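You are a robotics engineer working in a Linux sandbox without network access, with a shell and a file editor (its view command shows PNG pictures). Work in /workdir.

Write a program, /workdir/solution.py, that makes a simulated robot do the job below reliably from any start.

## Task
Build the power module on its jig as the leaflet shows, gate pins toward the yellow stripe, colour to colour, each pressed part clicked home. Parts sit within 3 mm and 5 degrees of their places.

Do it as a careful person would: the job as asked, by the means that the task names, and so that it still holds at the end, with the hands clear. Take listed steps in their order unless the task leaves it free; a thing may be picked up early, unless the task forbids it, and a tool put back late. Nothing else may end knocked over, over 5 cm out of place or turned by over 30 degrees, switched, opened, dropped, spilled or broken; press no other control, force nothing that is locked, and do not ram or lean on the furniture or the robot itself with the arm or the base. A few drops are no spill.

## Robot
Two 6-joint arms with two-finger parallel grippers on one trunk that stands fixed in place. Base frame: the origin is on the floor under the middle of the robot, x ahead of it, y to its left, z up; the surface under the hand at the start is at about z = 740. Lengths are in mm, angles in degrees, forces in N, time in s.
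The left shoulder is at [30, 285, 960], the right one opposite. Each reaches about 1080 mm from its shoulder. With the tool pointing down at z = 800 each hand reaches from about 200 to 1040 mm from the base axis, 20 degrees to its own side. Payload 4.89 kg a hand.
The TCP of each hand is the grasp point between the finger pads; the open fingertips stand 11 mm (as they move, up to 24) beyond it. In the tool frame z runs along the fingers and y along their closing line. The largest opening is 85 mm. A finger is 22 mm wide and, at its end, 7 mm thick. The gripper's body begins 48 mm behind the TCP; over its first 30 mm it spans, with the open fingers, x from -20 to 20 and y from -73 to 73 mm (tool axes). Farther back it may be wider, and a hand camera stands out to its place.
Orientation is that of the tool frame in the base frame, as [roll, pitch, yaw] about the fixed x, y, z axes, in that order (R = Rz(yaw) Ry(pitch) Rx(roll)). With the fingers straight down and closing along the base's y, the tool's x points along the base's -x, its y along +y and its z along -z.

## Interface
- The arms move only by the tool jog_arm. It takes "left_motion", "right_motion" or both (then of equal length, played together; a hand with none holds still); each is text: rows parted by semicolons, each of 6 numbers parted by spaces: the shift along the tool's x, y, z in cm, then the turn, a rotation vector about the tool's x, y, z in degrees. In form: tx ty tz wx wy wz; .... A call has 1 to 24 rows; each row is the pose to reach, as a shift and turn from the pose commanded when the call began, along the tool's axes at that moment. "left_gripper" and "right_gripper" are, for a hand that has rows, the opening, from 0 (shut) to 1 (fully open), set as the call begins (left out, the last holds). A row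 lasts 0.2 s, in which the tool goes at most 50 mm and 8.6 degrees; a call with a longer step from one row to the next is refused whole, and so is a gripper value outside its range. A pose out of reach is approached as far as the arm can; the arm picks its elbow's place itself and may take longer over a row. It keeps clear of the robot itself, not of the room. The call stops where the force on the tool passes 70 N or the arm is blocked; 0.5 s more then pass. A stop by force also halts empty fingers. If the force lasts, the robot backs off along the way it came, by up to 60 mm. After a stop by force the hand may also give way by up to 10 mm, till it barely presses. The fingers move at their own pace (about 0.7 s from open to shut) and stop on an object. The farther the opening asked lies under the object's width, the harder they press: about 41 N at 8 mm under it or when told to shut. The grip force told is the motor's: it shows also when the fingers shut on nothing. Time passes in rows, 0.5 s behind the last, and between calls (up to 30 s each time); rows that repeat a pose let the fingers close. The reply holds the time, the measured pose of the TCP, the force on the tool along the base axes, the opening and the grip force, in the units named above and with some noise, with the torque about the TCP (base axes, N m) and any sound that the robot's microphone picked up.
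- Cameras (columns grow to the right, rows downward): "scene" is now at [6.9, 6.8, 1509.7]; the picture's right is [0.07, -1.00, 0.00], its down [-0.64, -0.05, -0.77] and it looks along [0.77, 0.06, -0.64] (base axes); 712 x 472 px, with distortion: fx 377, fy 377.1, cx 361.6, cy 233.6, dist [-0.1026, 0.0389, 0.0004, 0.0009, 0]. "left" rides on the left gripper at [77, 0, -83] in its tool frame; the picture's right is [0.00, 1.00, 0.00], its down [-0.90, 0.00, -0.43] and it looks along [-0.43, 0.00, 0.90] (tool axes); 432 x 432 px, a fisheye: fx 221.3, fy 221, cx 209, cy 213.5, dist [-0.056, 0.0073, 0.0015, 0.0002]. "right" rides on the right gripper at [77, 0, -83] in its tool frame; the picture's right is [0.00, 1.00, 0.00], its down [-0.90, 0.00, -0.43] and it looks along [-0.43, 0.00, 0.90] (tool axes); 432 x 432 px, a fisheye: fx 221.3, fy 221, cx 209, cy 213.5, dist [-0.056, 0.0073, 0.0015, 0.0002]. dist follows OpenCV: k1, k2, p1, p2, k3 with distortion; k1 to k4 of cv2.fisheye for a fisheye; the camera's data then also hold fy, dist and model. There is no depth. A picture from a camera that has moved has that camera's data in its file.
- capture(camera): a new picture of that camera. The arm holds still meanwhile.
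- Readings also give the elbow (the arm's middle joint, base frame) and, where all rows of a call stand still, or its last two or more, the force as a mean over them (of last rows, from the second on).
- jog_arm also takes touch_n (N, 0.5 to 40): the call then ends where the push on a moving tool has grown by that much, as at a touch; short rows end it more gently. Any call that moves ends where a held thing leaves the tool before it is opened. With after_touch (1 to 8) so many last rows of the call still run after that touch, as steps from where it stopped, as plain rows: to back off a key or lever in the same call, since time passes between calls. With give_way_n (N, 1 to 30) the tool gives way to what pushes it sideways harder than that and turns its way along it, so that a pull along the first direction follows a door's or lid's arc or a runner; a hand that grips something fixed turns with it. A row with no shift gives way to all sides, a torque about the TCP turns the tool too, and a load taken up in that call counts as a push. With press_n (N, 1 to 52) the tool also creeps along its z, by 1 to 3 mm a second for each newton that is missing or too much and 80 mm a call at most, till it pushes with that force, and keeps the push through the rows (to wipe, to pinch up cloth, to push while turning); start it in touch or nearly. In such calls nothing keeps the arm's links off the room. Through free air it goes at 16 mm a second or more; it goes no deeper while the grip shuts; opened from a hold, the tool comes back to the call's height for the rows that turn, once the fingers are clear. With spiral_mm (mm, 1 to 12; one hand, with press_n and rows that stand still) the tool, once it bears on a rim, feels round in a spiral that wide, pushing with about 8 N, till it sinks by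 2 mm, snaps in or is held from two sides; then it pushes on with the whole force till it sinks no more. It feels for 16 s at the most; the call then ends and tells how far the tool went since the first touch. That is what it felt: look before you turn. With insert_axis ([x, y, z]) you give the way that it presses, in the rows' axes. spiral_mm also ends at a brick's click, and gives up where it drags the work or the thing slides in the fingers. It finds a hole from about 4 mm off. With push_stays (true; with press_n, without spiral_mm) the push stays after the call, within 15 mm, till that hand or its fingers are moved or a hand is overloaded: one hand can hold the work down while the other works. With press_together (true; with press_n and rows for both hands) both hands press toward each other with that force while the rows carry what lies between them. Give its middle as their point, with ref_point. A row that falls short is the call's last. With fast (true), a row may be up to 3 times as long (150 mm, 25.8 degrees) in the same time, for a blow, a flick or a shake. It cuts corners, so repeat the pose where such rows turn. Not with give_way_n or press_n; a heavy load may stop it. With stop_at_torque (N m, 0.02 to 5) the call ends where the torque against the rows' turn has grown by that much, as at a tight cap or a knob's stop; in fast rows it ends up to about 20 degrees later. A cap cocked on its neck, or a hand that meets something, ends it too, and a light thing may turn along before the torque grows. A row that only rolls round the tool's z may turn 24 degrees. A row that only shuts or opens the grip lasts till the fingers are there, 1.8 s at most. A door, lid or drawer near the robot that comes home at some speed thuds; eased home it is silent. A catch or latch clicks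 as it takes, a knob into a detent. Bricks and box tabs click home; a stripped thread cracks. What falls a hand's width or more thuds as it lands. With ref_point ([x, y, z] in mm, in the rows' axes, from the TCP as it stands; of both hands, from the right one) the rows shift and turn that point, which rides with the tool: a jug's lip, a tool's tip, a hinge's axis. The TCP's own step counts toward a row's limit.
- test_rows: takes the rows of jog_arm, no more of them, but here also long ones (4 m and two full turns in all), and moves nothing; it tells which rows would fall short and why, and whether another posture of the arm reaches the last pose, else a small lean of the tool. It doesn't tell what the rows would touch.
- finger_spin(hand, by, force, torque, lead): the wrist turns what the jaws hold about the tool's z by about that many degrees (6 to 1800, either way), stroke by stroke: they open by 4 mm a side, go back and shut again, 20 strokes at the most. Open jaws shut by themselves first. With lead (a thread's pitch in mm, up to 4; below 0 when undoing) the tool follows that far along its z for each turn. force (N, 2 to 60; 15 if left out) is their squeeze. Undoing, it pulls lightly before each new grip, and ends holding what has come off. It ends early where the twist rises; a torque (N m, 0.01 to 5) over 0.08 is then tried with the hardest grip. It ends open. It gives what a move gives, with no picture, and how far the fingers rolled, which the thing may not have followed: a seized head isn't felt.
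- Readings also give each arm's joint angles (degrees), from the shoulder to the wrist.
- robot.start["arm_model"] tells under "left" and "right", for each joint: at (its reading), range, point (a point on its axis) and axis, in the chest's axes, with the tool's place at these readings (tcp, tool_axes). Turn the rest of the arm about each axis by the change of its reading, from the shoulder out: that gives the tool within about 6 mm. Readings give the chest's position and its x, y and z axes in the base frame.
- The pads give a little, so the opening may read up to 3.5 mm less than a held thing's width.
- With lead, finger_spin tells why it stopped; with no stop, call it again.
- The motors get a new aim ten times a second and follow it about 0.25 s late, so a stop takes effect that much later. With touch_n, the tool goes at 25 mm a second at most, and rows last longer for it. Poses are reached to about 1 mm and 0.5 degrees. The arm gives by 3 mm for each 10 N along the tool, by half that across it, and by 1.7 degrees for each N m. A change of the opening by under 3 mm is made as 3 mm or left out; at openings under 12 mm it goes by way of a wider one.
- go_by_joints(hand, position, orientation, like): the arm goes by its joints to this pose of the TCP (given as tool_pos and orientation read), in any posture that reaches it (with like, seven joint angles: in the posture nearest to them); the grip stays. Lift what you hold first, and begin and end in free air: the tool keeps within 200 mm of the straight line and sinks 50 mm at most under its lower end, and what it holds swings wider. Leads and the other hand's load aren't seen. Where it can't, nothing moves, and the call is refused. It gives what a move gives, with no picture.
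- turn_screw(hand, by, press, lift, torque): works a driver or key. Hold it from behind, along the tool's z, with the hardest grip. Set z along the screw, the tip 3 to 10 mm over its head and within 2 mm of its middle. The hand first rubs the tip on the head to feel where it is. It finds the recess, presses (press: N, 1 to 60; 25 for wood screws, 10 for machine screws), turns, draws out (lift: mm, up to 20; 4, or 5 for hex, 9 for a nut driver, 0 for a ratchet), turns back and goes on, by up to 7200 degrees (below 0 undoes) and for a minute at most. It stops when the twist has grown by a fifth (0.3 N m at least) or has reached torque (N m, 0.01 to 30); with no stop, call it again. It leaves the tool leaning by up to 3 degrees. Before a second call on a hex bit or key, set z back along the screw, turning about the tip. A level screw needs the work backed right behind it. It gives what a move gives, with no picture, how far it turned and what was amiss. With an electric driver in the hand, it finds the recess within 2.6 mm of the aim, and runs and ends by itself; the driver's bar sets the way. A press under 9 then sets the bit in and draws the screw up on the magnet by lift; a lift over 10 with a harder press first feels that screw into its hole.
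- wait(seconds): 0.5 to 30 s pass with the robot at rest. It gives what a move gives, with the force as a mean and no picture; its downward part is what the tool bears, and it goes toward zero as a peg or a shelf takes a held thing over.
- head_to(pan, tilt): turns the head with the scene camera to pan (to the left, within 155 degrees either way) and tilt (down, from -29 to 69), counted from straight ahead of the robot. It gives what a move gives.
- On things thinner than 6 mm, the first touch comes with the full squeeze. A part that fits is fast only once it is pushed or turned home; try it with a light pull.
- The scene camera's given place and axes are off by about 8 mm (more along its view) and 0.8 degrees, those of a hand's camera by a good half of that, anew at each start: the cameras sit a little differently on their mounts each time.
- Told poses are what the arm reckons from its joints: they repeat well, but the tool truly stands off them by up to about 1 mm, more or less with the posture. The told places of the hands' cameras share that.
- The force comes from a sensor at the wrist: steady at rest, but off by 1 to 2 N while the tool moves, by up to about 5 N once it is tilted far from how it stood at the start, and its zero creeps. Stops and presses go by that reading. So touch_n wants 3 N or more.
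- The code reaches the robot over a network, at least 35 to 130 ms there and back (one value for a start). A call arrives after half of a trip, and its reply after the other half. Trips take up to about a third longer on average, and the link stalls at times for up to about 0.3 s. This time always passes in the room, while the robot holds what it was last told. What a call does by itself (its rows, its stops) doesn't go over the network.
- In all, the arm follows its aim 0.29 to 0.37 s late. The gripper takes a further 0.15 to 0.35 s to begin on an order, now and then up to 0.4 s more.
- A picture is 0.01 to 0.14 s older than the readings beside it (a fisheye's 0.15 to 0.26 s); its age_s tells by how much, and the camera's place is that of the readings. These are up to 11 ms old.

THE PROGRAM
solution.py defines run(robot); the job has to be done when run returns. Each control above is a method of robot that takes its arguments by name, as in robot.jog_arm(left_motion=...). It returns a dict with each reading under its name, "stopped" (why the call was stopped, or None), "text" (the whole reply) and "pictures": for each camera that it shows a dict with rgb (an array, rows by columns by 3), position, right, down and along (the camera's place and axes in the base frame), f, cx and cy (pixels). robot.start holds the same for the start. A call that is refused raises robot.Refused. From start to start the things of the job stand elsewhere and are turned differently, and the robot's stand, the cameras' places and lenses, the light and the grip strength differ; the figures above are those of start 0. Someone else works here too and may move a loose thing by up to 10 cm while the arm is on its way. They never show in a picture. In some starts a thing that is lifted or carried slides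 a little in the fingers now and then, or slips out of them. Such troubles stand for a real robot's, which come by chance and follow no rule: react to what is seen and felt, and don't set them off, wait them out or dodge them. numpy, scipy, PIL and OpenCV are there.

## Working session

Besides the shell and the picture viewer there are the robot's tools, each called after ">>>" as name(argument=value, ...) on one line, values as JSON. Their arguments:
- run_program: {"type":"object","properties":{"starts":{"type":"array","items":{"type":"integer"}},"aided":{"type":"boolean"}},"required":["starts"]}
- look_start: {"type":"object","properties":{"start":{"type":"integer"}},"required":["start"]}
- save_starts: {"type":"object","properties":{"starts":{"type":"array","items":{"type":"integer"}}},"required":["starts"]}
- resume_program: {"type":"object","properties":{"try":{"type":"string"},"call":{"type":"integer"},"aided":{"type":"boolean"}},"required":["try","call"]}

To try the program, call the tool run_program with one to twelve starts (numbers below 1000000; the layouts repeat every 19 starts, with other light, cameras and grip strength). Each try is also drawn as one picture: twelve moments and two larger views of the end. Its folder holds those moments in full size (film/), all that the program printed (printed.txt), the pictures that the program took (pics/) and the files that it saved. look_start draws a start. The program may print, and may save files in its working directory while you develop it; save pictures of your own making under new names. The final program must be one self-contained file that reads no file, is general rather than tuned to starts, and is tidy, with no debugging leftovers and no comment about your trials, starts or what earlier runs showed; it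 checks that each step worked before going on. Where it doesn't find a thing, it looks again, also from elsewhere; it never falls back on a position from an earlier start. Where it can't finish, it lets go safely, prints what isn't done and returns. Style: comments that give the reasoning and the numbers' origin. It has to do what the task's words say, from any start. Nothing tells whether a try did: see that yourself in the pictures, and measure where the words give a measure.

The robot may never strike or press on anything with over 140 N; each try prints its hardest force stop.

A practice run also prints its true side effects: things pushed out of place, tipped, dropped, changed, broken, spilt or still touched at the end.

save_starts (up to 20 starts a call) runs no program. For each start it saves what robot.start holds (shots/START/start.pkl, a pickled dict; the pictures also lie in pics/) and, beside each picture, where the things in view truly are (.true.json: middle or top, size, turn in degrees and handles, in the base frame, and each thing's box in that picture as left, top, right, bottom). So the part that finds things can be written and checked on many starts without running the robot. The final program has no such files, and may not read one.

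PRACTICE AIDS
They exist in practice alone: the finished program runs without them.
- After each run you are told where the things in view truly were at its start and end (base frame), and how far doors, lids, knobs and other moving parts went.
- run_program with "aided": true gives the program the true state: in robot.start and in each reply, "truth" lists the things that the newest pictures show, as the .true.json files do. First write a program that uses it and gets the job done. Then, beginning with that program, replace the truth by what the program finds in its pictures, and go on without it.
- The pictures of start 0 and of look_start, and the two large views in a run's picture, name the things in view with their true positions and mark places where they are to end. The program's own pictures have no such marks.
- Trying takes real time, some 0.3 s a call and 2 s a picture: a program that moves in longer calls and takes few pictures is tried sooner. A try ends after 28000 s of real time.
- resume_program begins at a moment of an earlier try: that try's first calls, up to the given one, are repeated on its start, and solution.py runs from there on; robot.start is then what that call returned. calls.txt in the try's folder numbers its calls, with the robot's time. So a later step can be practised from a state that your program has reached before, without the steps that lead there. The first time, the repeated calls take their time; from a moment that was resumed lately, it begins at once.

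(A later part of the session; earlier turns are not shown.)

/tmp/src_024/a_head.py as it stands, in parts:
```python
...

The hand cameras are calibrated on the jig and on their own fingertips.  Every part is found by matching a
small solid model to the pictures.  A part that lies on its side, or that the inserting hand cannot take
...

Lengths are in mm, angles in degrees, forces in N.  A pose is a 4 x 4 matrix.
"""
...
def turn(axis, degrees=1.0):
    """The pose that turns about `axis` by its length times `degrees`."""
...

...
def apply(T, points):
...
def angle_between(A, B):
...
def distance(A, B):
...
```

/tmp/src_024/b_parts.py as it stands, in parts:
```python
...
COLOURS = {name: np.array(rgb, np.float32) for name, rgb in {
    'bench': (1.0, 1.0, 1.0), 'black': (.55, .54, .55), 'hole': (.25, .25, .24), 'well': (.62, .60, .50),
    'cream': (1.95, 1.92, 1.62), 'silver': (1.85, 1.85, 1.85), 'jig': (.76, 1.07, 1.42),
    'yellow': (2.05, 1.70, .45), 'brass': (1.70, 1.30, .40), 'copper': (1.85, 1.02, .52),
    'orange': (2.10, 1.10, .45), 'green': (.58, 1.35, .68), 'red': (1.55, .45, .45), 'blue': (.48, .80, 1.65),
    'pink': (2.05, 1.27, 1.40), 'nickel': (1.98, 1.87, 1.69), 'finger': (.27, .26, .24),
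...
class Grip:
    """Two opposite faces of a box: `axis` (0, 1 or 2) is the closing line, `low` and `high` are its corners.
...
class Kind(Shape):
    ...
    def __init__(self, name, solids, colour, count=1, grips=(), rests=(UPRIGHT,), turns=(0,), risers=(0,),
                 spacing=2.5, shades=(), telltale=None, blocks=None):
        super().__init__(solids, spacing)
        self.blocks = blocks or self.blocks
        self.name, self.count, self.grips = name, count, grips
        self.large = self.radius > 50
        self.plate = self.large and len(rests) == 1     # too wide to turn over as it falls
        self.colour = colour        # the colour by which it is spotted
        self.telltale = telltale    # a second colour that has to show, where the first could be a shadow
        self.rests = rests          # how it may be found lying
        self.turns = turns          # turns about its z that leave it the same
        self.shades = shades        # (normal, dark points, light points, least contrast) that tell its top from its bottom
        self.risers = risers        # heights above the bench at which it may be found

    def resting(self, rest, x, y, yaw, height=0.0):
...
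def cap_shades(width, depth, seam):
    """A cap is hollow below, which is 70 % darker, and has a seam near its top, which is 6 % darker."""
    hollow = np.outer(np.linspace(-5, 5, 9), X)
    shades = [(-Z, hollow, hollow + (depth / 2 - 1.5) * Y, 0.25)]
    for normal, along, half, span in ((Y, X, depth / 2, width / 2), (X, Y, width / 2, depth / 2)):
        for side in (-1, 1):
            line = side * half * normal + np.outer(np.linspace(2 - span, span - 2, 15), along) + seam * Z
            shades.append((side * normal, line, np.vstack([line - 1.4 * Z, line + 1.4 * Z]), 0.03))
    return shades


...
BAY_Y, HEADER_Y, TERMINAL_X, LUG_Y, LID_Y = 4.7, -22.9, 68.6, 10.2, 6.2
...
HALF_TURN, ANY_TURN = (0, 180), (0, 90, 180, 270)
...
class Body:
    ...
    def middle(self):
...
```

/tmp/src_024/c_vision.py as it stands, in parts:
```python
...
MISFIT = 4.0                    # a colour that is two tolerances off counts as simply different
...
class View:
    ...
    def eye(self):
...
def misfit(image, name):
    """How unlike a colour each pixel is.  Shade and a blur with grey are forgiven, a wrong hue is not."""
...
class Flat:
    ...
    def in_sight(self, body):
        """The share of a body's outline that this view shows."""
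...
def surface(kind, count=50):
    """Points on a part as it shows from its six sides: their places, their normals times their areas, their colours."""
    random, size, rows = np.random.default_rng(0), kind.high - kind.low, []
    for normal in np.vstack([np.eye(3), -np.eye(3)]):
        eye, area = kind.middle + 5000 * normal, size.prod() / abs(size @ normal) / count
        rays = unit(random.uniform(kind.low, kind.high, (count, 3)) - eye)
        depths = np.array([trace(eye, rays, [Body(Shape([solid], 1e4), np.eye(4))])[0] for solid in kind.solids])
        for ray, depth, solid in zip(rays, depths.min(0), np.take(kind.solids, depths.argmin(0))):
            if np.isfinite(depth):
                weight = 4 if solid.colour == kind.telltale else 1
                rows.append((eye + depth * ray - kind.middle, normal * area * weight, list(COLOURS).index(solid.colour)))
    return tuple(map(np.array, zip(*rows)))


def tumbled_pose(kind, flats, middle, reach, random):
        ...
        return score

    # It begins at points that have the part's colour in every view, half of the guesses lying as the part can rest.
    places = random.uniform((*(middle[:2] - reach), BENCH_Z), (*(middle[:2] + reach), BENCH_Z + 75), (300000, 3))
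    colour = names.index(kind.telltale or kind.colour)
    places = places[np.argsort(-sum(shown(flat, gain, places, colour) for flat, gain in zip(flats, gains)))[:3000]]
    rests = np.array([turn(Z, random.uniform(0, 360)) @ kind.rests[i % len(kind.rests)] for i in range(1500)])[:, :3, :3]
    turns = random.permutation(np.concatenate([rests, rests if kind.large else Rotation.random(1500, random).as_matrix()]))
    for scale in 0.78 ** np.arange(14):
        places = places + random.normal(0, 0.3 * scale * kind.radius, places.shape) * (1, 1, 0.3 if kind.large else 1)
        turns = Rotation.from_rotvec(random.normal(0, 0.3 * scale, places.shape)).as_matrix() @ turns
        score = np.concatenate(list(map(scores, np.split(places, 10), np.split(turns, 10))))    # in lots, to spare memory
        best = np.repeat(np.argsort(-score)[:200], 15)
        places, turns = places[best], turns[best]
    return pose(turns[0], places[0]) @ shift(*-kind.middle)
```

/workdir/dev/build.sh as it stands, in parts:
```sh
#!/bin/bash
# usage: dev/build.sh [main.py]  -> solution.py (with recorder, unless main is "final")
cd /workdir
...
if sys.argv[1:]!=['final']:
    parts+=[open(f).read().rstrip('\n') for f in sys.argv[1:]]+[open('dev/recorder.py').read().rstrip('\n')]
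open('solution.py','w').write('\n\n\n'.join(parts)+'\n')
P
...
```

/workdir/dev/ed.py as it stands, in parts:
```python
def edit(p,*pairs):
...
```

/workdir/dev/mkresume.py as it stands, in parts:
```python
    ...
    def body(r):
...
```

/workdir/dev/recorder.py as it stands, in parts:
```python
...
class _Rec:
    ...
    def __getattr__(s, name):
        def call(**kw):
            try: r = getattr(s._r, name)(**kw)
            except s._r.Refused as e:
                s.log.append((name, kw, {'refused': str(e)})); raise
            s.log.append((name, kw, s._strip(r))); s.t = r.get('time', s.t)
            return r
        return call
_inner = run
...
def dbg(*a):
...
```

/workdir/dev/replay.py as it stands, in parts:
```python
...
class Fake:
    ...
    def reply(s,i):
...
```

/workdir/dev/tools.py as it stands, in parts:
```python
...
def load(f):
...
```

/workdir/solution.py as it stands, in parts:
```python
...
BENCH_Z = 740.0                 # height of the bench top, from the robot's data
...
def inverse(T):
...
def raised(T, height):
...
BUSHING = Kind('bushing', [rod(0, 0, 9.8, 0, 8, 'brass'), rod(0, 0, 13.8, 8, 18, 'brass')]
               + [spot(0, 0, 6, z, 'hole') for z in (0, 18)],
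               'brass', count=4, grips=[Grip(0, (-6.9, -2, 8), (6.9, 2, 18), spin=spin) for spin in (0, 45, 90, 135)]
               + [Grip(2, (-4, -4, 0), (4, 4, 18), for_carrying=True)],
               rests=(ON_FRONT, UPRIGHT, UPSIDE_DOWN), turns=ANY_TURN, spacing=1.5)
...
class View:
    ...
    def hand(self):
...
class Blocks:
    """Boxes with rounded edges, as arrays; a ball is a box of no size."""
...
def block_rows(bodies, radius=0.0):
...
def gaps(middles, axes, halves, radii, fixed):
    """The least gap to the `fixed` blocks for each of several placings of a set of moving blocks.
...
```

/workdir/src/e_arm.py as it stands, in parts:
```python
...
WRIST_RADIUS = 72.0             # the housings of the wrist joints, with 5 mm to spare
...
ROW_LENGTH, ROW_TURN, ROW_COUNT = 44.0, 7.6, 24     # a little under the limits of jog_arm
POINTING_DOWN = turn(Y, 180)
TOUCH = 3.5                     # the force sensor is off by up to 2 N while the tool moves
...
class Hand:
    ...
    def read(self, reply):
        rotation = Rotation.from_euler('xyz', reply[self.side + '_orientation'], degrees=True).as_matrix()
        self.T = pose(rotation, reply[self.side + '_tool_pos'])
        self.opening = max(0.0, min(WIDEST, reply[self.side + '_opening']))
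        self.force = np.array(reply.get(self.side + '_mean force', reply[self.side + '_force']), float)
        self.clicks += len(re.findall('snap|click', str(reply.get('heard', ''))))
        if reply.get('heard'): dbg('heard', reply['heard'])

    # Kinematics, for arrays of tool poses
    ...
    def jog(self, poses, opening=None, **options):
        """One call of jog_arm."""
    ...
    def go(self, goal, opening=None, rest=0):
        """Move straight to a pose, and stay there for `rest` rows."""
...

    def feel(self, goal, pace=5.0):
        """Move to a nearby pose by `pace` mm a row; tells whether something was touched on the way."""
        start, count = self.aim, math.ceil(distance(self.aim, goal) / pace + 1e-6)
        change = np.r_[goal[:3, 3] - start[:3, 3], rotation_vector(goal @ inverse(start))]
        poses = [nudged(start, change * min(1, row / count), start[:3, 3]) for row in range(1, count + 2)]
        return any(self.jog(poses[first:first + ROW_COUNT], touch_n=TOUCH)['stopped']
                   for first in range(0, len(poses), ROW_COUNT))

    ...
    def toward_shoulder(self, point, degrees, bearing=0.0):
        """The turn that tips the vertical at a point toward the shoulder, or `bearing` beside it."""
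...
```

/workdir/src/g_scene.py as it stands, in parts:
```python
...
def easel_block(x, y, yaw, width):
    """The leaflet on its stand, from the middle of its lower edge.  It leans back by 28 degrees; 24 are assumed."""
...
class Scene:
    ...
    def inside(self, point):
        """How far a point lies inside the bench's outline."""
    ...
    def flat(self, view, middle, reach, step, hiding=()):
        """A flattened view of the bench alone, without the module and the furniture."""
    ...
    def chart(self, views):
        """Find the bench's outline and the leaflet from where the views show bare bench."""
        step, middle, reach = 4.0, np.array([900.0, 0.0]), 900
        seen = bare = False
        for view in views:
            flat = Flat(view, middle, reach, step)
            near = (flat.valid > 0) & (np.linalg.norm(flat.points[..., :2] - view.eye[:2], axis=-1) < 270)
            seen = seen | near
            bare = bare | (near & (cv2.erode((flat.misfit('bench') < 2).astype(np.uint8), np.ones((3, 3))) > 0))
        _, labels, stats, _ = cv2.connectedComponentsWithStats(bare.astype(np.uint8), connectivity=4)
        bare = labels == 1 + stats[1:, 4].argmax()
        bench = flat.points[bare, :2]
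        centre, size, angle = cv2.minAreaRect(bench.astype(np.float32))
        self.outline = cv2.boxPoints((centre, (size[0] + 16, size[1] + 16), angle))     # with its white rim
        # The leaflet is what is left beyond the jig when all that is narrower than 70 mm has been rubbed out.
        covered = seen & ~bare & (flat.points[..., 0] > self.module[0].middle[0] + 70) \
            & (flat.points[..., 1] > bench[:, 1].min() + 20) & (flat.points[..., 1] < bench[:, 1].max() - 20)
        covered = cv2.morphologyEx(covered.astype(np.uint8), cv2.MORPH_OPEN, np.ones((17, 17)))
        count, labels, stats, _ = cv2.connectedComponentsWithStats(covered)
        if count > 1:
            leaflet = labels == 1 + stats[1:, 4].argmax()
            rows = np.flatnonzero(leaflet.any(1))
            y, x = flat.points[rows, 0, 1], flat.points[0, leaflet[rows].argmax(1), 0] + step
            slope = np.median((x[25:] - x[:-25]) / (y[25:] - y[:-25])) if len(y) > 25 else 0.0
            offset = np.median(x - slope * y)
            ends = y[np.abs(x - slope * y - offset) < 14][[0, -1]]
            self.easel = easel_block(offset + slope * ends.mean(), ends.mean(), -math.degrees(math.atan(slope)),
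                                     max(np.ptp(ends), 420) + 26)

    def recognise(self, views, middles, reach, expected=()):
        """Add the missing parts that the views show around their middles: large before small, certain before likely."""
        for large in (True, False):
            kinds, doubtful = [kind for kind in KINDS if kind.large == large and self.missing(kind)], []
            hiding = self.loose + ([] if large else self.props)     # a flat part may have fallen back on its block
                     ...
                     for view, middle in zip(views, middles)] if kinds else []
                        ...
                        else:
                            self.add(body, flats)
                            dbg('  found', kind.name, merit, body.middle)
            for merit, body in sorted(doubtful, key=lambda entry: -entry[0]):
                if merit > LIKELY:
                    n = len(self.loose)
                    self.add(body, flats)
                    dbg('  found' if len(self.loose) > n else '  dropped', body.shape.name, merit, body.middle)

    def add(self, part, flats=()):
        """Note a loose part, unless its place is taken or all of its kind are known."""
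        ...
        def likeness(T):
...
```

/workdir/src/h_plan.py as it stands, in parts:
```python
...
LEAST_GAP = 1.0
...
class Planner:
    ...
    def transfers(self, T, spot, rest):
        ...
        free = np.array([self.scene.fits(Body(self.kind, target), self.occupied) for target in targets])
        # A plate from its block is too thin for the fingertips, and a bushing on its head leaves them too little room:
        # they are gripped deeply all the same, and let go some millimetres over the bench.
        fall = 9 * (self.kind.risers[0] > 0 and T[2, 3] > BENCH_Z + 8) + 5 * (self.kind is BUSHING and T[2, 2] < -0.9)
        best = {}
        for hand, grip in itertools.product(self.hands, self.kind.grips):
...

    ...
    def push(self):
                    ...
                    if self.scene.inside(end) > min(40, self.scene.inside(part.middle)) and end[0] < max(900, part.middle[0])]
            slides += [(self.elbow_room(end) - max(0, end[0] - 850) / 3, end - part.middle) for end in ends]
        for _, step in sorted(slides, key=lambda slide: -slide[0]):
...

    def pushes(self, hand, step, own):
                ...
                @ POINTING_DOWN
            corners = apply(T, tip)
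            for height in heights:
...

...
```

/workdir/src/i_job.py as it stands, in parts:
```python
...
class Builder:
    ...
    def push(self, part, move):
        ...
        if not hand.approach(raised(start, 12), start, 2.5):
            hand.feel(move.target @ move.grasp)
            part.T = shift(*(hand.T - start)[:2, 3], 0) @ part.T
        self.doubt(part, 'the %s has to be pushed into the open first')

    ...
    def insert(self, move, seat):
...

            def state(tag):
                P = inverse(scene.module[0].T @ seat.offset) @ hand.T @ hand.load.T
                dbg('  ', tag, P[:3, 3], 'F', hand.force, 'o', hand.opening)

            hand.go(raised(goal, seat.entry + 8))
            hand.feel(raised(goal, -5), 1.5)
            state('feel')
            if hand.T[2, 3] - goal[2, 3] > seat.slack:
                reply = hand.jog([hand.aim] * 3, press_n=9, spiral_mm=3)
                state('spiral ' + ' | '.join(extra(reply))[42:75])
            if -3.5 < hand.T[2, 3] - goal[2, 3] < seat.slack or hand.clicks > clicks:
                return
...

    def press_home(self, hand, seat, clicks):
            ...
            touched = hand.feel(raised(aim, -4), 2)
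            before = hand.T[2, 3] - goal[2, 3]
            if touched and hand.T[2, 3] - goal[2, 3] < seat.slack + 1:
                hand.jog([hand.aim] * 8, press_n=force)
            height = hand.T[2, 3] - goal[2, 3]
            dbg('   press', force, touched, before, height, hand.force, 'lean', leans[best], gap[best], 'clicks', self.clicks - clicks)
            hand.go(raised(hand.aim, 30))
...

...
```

```bash
cd /workdir; python3 - <<'P'
exec(open('dev/ed.py').read())
edit('src/h_plan.py',
(("        # A plate from its block is too thin","        best = {}"),
"""        # A plate from its stand is too thin for the fingertips, and a bushing on its head leaves them too little
        # room: both are gripped deeply all the same, and let go some millimetres over the bench.
        fall = 9 * (self.kind.risers[0] > 0 and T[2, 3] > BENCH_Z + 8) + 7 * (self.kind is BUSHING and T[2, 2] < -0.9)
"""))
edit('src/e_arm.py',
("""        if reply.get('heard'): dbg('heard', reply['heard'])
""",""),
("def feel(self, goal, pace=5.0):","def feel(self, goal, pace=5.0, force=TOUCH):"),
("touch_n=TOUCH)","touch_n=force)"))
edit('src/g_scene.py',
("""                    n = len(self.loose)
                    self.add(body, flats)
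                    dbg('  found' if len(self.loose) > n else '  dropped', body.shape.name, merit, body.middle)
""","""                    self.add(body, flats)
                    dbg('  found' if body in self.loose else '  dropped', body.shape.name, merit, body.middle)
"""))
edit('src/i_job.py',
("            hand.feel(move.target @ move.grasp)\n","            hand.feel(move.target @ move.grasp, force=2 * TOUCH)\n"),
(("""
            def state(tag):""","            if -3.5 < hand.T"),
"""            hand.go(raised(goal, seat.entry + 8))
            hand.feel(raised(goal, -5), 1.5)
            dbg('   feel', (inverse(move.target) @ hand.T @ hand.load.T)[:3, 3], 'F', hand.force, 'o', hand.opening)
            if hand.T[2, 3] - goal[2, 3] > seat.slack:
                hand.jog([hand.aim] * 3, press_n=9, spiral_mm=3)
                dbg('   spiral', (inverse(move.target) @ hand.T @ hand.load.T)[:3, 3], 'F', hand.force, 'o', hand.opening)
"""),
("""            before = hand.T[2, 3] - goal[2, 3]
""",""),
("touched, before, height,","touched, height,"))
edit('dev/recorder.py',("s.t = r.get('time', s.t)\n","s.t = r.get('time', s.t)\n            if r.get('heard'): dbg('heard', r['heard'])\n"))
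edit('dev/build.sh',("open('solution.py','w')","""else:
    import ast
    for k,text in enumerate(parts):
        gone={n for node in ast.walk(ast.parse(text)) if isinstance(node,ast.Expr) and isinstance(node.value,ast.Call) and getattr(node.value.func,'id','')=='dbg' for n in range(node.lineno,node.end_lineno+1)}
        parts[k]='\\n'.join(l for n,l in enumerate(text.split('\\n'),1) if n not in gone)
open('solution.py','w')"""))
P
dev/build.sh final; grep -n dbg solution.py; awk 'length>120{print FILENAME":"FNR": "length}' solution.py | wc -l;  python3 /tmp/pl.py 2>&1 | cut -c1-140 | sed -n 7,12p; for f in src/*.py; do awk 'length>120 && !/dbg\(/{print FILENAME":"FNR": "$0}' $f; done; grep -h heard runs/024*/dbg.txt | cut -d' ' -f3- | sort | uniq -c
```

```text
2016 solution.py
22
plan bushing stops 2 left w 13.8 lean 52.5 37.5 to [716.5  123.79 746.9 ] merit 3.21 156
   -> 0.4s [0. 1. 0.] tool [705. 122. 765.] [ 0.    0.79 -0.61]
plan bushing stops 1 right w 13.8 lean 45.0 45.0 to [712.   104.   740.05] merit 2.99 23
   -> 0.1s [0. 0. 1.] tool [703. 101. 766.] [ 0.35  0.61 -0.71]
plan bushing stops 0 right w 13.8 lean 0.0 0.0 to [ 836.32 -138.27  763.  ] merit 2.14 2
   -> 0.1s [0. 0. 1.] tool [713. 106. 775.] [ 0.  0. -1.]
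src/b_parts.py:105:         self.shades = shades        # (normal, dark points, light points, least contrast) that tell its top from its bottom
src/b_parts.py:159:                  grips=[Grip(axis, (-7, LUG_Y - 1.25, 12), (7, LUG_Y + 1.25, 37), for_carrying=axis == 0) for axis in (1, 0)])
src/c_vision.py:34:             else:                   # the light comes from above: an upright face is half as bright, or less if it shines
src/c_vision.py:313:         self.unexpected = np.min([np.where(cv2.dilate(np.uint8(labels == i), np.ones((3, 3))), self.misfit(names[i]), MISFIT)
src/c_vision.py:331:         """How far the body's outline is filled with its colours, or with one of them (1), rather than bare bench (-1)."""
src/c_vision.py:348:                       if 0.2 * footprint < area < 6 * sizes[1] * sizes[2] and all(math.dist(place, s) > 4 for s in seeds)]
src/c_vision.py:398:                 rows.append((eye + depth * ray - kind.middle, normal * area * weight, list(COLOURS).index(solid.colour)))
src/c_vision.py:425:     rests = np.array([turn(Z, random.uniform(0, 360)) @ kind.rests[i % len(kind.rests)] for i in range(1500)])[:, :3, :3]
src/c_vision.py:426:     turns = random.permutation(np.concatenate([rests, rests if kind.large else Rotation.random(1500, random).as_matrix()]))
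src/c_vision.py:430:         score = np.concatenate(list(map(scores, np.split(places, 10), np.split(turns, 10))))    # in lots, to spare memory
src/e_arm.py:22:         self.limits[2, 0], self.limits[4] = 9, (25, 155)    # near a straight elbow or wrist, small moves need fast joints
src/e_arm.py:85:             own = Blocks(rows + block_rows([load] if load else []) + [((0, 0, 0), np.eye(3), (0, 0, 0), WRIST_RADIUS)] * 3)
src/e_arm.py:113:             if all(angle_between(a, b) < ROW_TURN and distance(a, b) < ROW_LENGTH for a, b in zip(poses[::4], poses[4::4])):
src/g_scene.py:219:             if not body.askew and flat.in_sight(body) > (0.35 if near else 0.55) and (near or flat.likeness(body) < 0.2):
src/h_plan.py:35:     may it slope, and for a part that lies `askew` on the first floor.  Returns the poses and their merits, the best first.
src/h_plan.py:106:         return np.where((gap > LEAST_GAP) & (leeway > 5), -1.2 / np.clip(gap, 1, 12) - 4 / np.clip(leeway, 5, 25), -np.inf)
src/h_plan.py:154:         way = np.linalg.norm(points - self.part.middle, axis=1) + np.linalg.norm(points - self.targets[0][:3, 3], axis=1)
src/h_plan.py:218:             gap = gaps(own.middles + steps[:, None] + 2 * Z, np.tile(own.axes, (len(steps), 1, 1, 1)), own.halves, own.radii,
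src/h_plan.py:221:                     if self.scene.inside(end) > min(40, self.scene.inside(part.middle)) and end[0] < max(900, part.middle[0])]
src/h_plan.py:230:         """The ways in which a hand can put its shut fingertips 2.5 mm behind the part, low down, and push it by `step`."""
src/h_plan.py:237:         for lean, bearing, yaw in [(0, 0, yaw) for yaw in ANY_TURN] + list(itertools.product((15, 30), (0, -35, 35), ANY_TURN)):
src/h_plan.py:238:             T = hand.toward_shoulder(part.middle, lean, bearing) @ turn(Z, math.degrees(math.atan2(way[1], way[0])) + yaw) \
src/i_job.py:133:                         lean_of(move.target @ move.grasp), 'to', move.target[:3, 3], 'merit', move.merit, len(planner.known))
      1    spiral [-0.1, -0.1, -0.8] | heard: snap  [ 0.05 -0.17 -0.3 ] F [0.18 0.15 5.48] o 6.8
      1    spiral [-0.1, 0.2, -0.8] | heard: snap | [ 0.3   0.27 -0.1 ] F [-1.13  0.74  2.75] o 6.9
      1    spiral [-0.1, 0.3, -9.4] | heard: snap | [-0.53  0.54  0.1 ] F [0.85 1.93 6.5 ] o 18.0
      1    spiral [-0.2, -2.4, -10.0] | heard: snap [ 1.8  -0.62  2.4 ] F [-1.31  0.44  7.31] o 17.9
      1    spiral [-0.2, 0.1, -8.9] | heard: snap | [-0.59  0.55 -0.1 ] F [0.1  1.27 6.22] o 6.8
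      1    spiral [-0.3, 0.2, -9.1] | heard: snap | [-0.34  0.22 -0.  ] F [0.54 1.03 6.88] o 6.8
      1    spiral [-0.6, -0.7, -7.6] | heard: snap  [ 0.49 -0.54  3.2 ] F [-1.85  0.58  6.96] o 6.8
      1    spiral [-0.9, 0.1, -8.8] | heard: snap | [-0.28 -0.22 -0.2 ] F [-1.68  2.65  7.01] o 6.8
      1    spiral [0.0, -0.3, -0.8] | heard: snap | [0.48 0.45 0.1 ] F [-1.23  0.08  4.24] o 6.8
    118 heard snap
```

```bash
cd /workdir; python3 - <<'P'
exec(open('dev/ed.py').read())
edit('src/a_head.py',
(("The hand cameras are calibrated","Lengths are in mm"),
"""The hand cameras sweep the bench and are calibrated on the jig.  Every part is found by matching a small solid
model to the pictures, and is looked at again just before it is taken.  A part that lies on its side, or that no
hand can insert as it is, is first set down upright on a free spot of the bench.  Over its seat the module is
measured anew; the part is put in by feel, and pressed with the shut fingertips till it clicks and stands at its
height.  A part that has been moved or has slipped is searched for, and taken up from wherever it lies.

"""))
edit('src/b_parts.py',
("""        self.shades = shades        # (normal, dark points, light points, least contrast) that tell its top from its bottom
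""","""        self.shades = shades        # faint marks that tell its top from its bottom
"""),
('''    """A cap is hollow below, which is 70 % darker, and has a seam near its top, which is 6 % darker."""
''','''    """A cap is hollow below, which is 70 % darker, and has a seam near its top, which is 6 % darker.

    Each mark is (normal, dark points, light points, least contrast).
    """
'''),
("""                 grips=[Grip(axis, (-7, LUG_Y - 1.25, 12), (7, LUG_Y + 1.25, 37), for_carrying=axis == 0) for axis in (1, 0)])
""","""                 grips=[Grip(axis, (-7, LUG_Y - 1.25, 12), (7, LUG_Y + 1.25, 37), for_carrying=axis == 0)
                        for axis in (1, 0)])
"""),
("        self.risers = risers        # heights above the bench at which it may be found\n",
 "        self.risers = risers        # heights above the bench at which it may be found: the stands are 12 mm high\n"))
edit('src/c_vision.py',
("""            else:                   # the light comes from above: an upright face is half as bright, or less if it shines
""","""            else:           # the light comes from above: an upright face is half as bright, or less if it shines
"""),
("""        self.unexpected = np.min([np.where(cv2.dilate(np.uint8(labels == i), np.ones((3, 3))), self.misfit(names[i]), MISFIT)
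                                  for i in np.unique(labels)], 0)
""","""        areas = {names[i]: cv2.dilate(np.uint8(labels == i), np.ones((3, 3))) for i in np.unique(labels)}
        self.unexpected = np.min([np.where(area, self.misfit(name), MISFIT) for name, area in areas.items()], 0)
"""),
('''"""How far the body's outline is filled with its colours, or with one of them (1), rather than bare bench (-1)."""''',
 '''"""How far the body's outline is filled with its colours, or `only` one (1), rather than bare bench (-1)."""'''),
("""                      if 0.2 * footprint < area < 6 * sizes[1] * sizes[2] and all(math.dist(place, s) > 4 for s in seeds)]
""","""                      if 0.2 * footprint < area < 6 * sizes[1] * sizes[2]
                      and all(math.dist(place, seed) > 4 for seed in seeds)]
"""),
("""                weight = 4 if solid.colour == kind.telltale else 1
                rows.append((eye + depth * ray - kind.middle, normal * area * weight, list(COLOURS).index(solid.colour)))
""","""                weight = area * (4 if solid.colour == kind.telltale else 1)
                rows.append((eye + depth * ray - kind.middle, normal * weight, list(COLOURS).index(solid.colour)))
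"""),
(("    rests = np.array([turn(Z, random.uniform","    for scale in 0.78"),
"""    rests = np.array([(turn(Z, random.uniform(0, 360)) @ kind.rests[i % len(kind.rests)])[:3, :3] for i in range(1500)])
    tumbled = rests if kind.large else Rotation.random(1500, random).as_matrix()
    turns = random.permutation(np.concatenate([rests, tumbled]))
"""),
("""np.split(turns, 10))))    # in lots, to spare memory""","""np.split(turns, 10))))    # lots spare memory"""))
edit('src/e_arm.py',
("""        self.limits[2, 0], self.limits[4] = 9, (25, 155)    # near a straight elbow or wrist, small moves need fast joints
""","""        # Near a straight elbow or wrist, small moves would need fast joints.
        self.limits[2, 0], self.limits[4] = 9, (25, 155)
"""),
("""            own = Blocks(rows + block_rows([load] if load else []) + [((0, 0, 0), np.eye(3), (0, 0, 0), WRIST_RADIUS)] * 3)
""","""            balls = [((0, 0, 0), np.eye(3), (0, 0, 0), WRIST_RADIUS)] * 3
            own = Blocks(rows + block_rows([load] if load else []) + balls)
"""),
("""            if all(angle_between(a, b) < ROW_TURN and distance(a, b) < ROW_LENGTH for a, b in zip(poses[::4], poses[4::4])):
""","""            if all(angle_between(a, b) < ROW_TURN and distance(a, b) < ROW_LENGTH
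                   for a, b in zip(poses[::4], poses[4::4])):
"""))
edit('src/g_scene.py',
("""            if not body.askew and flat.in_sight(body) > (0.35 if near else 0.55) and (near or flat.likeness(body) < 0.2):
""","""            in_sight = flat.in_sight(body) > (0.35 if near else 0.55)
            if in_sight and not body.askew and (near or flat.likeness(body) < 0.2):
"""),
("""            self.easel = easel_block(offset + slope * ends.mean(), ends.mean(), -math.degrees(math.atan(slope)),
                                     max(np.ptp(ends), 420) + 26)
""","""            width = max(np.ptp(ends), 420) + 26         # an A3 sheet, with 13 mm to spare on either side
            self.easel = easel_block(offset + slope * ends.mean(), ends.mean(), -math.degrees(math.atan(slope)), width)
"""))
edit('src/h_plan.py',
("""    may it slope, and for a part that lies `askew` on the first floor.  Returns the poses and their merits, the best first.
""","""    may it slope, and for a part that lies `askew` on the first floor.  Returns the poses and their merits, the best
    first: a grasp is the better, the more of the faces it holds, the nearer to their middle, and the less it leans.
"""),
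("""        return np.where((gap > LEAST_GAP) & (leeway > 5), -1.2 / np.clip(gap, 1, 12) - 4 / np.clip(leeway, 5, 25), -np.inf)
""","""        merit = -1.2 / np.clip(gap, 1, 12) - 4 / np.clip(leeway, 5, 25)
        return np.where((gap > LEAST_GAP) & (leeway > 5), merit, -np.inf)
"""),
("""        way = np.linalg.norm(points - self.part.middle, axis=1) + np.linalg.norm(points - self.targets[0][:3, 3], axis=1)
""","""        way = sum(np.linalg.norm(points - end, axis=1) for end in (self.part.middle, self.targets[0][:3, 3]))
"""),
(("            gap = gaps(own.middles + steps[:, None]","            slides += "),
"""            axes = np.tile(own.axes, (len(steps), 1, 1, 1))
            gap = gaps(own.middles + steps[:, None] + 2 * Z, axes, own.halves, own.radii, self.obstacles)
            ends = [end for end in part.middle + steps[np.minimum.accumulate(gap) > 0][1::3]
                    if self.scene.inside(end) > min(40, self.scene.inside(part.middle))
                    and end[0] < max(900, part.middle[0])]
"""),
('''"""The ways in which a hand can put its shut fingertips 2.5 mm behind the part, low down, and push it by `step`."""''',
 '''"""The ways for a hand to put its shut fingertips 2.5 mm behind the part, low down, and push it by `step`."""'''),
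(("        for lean, bearing, yaw in [(0, 0, yaw)","            corners = apply(T, tip)"),
"""        heading = math.degrees(math.atan2(way[1], way[0]))
        for (lean, bearing), yaw in itertools.product([(0, 0), *itertools.product((15, 30), (0, -35, 35))], ANY_TURN):
            T = hand.toward_shoulder(part.middle, lean, bearing) @ turn(Z, heading + yaw) @ POINTING_DOWN
"""))
P
dev/build.sh final; awk 'length>120{print FILENAME":"FNR": "$0}' solution.py; dev/build.sh dev/m2.py; python3 /tmp/pl.py 2>&1 | grep -c plan; rm -rf runs/019* runs/02[0-3]*/pics; du -sh runs
```

```text
2030 solution.py
2104 solution.py
16
643M	runs
```

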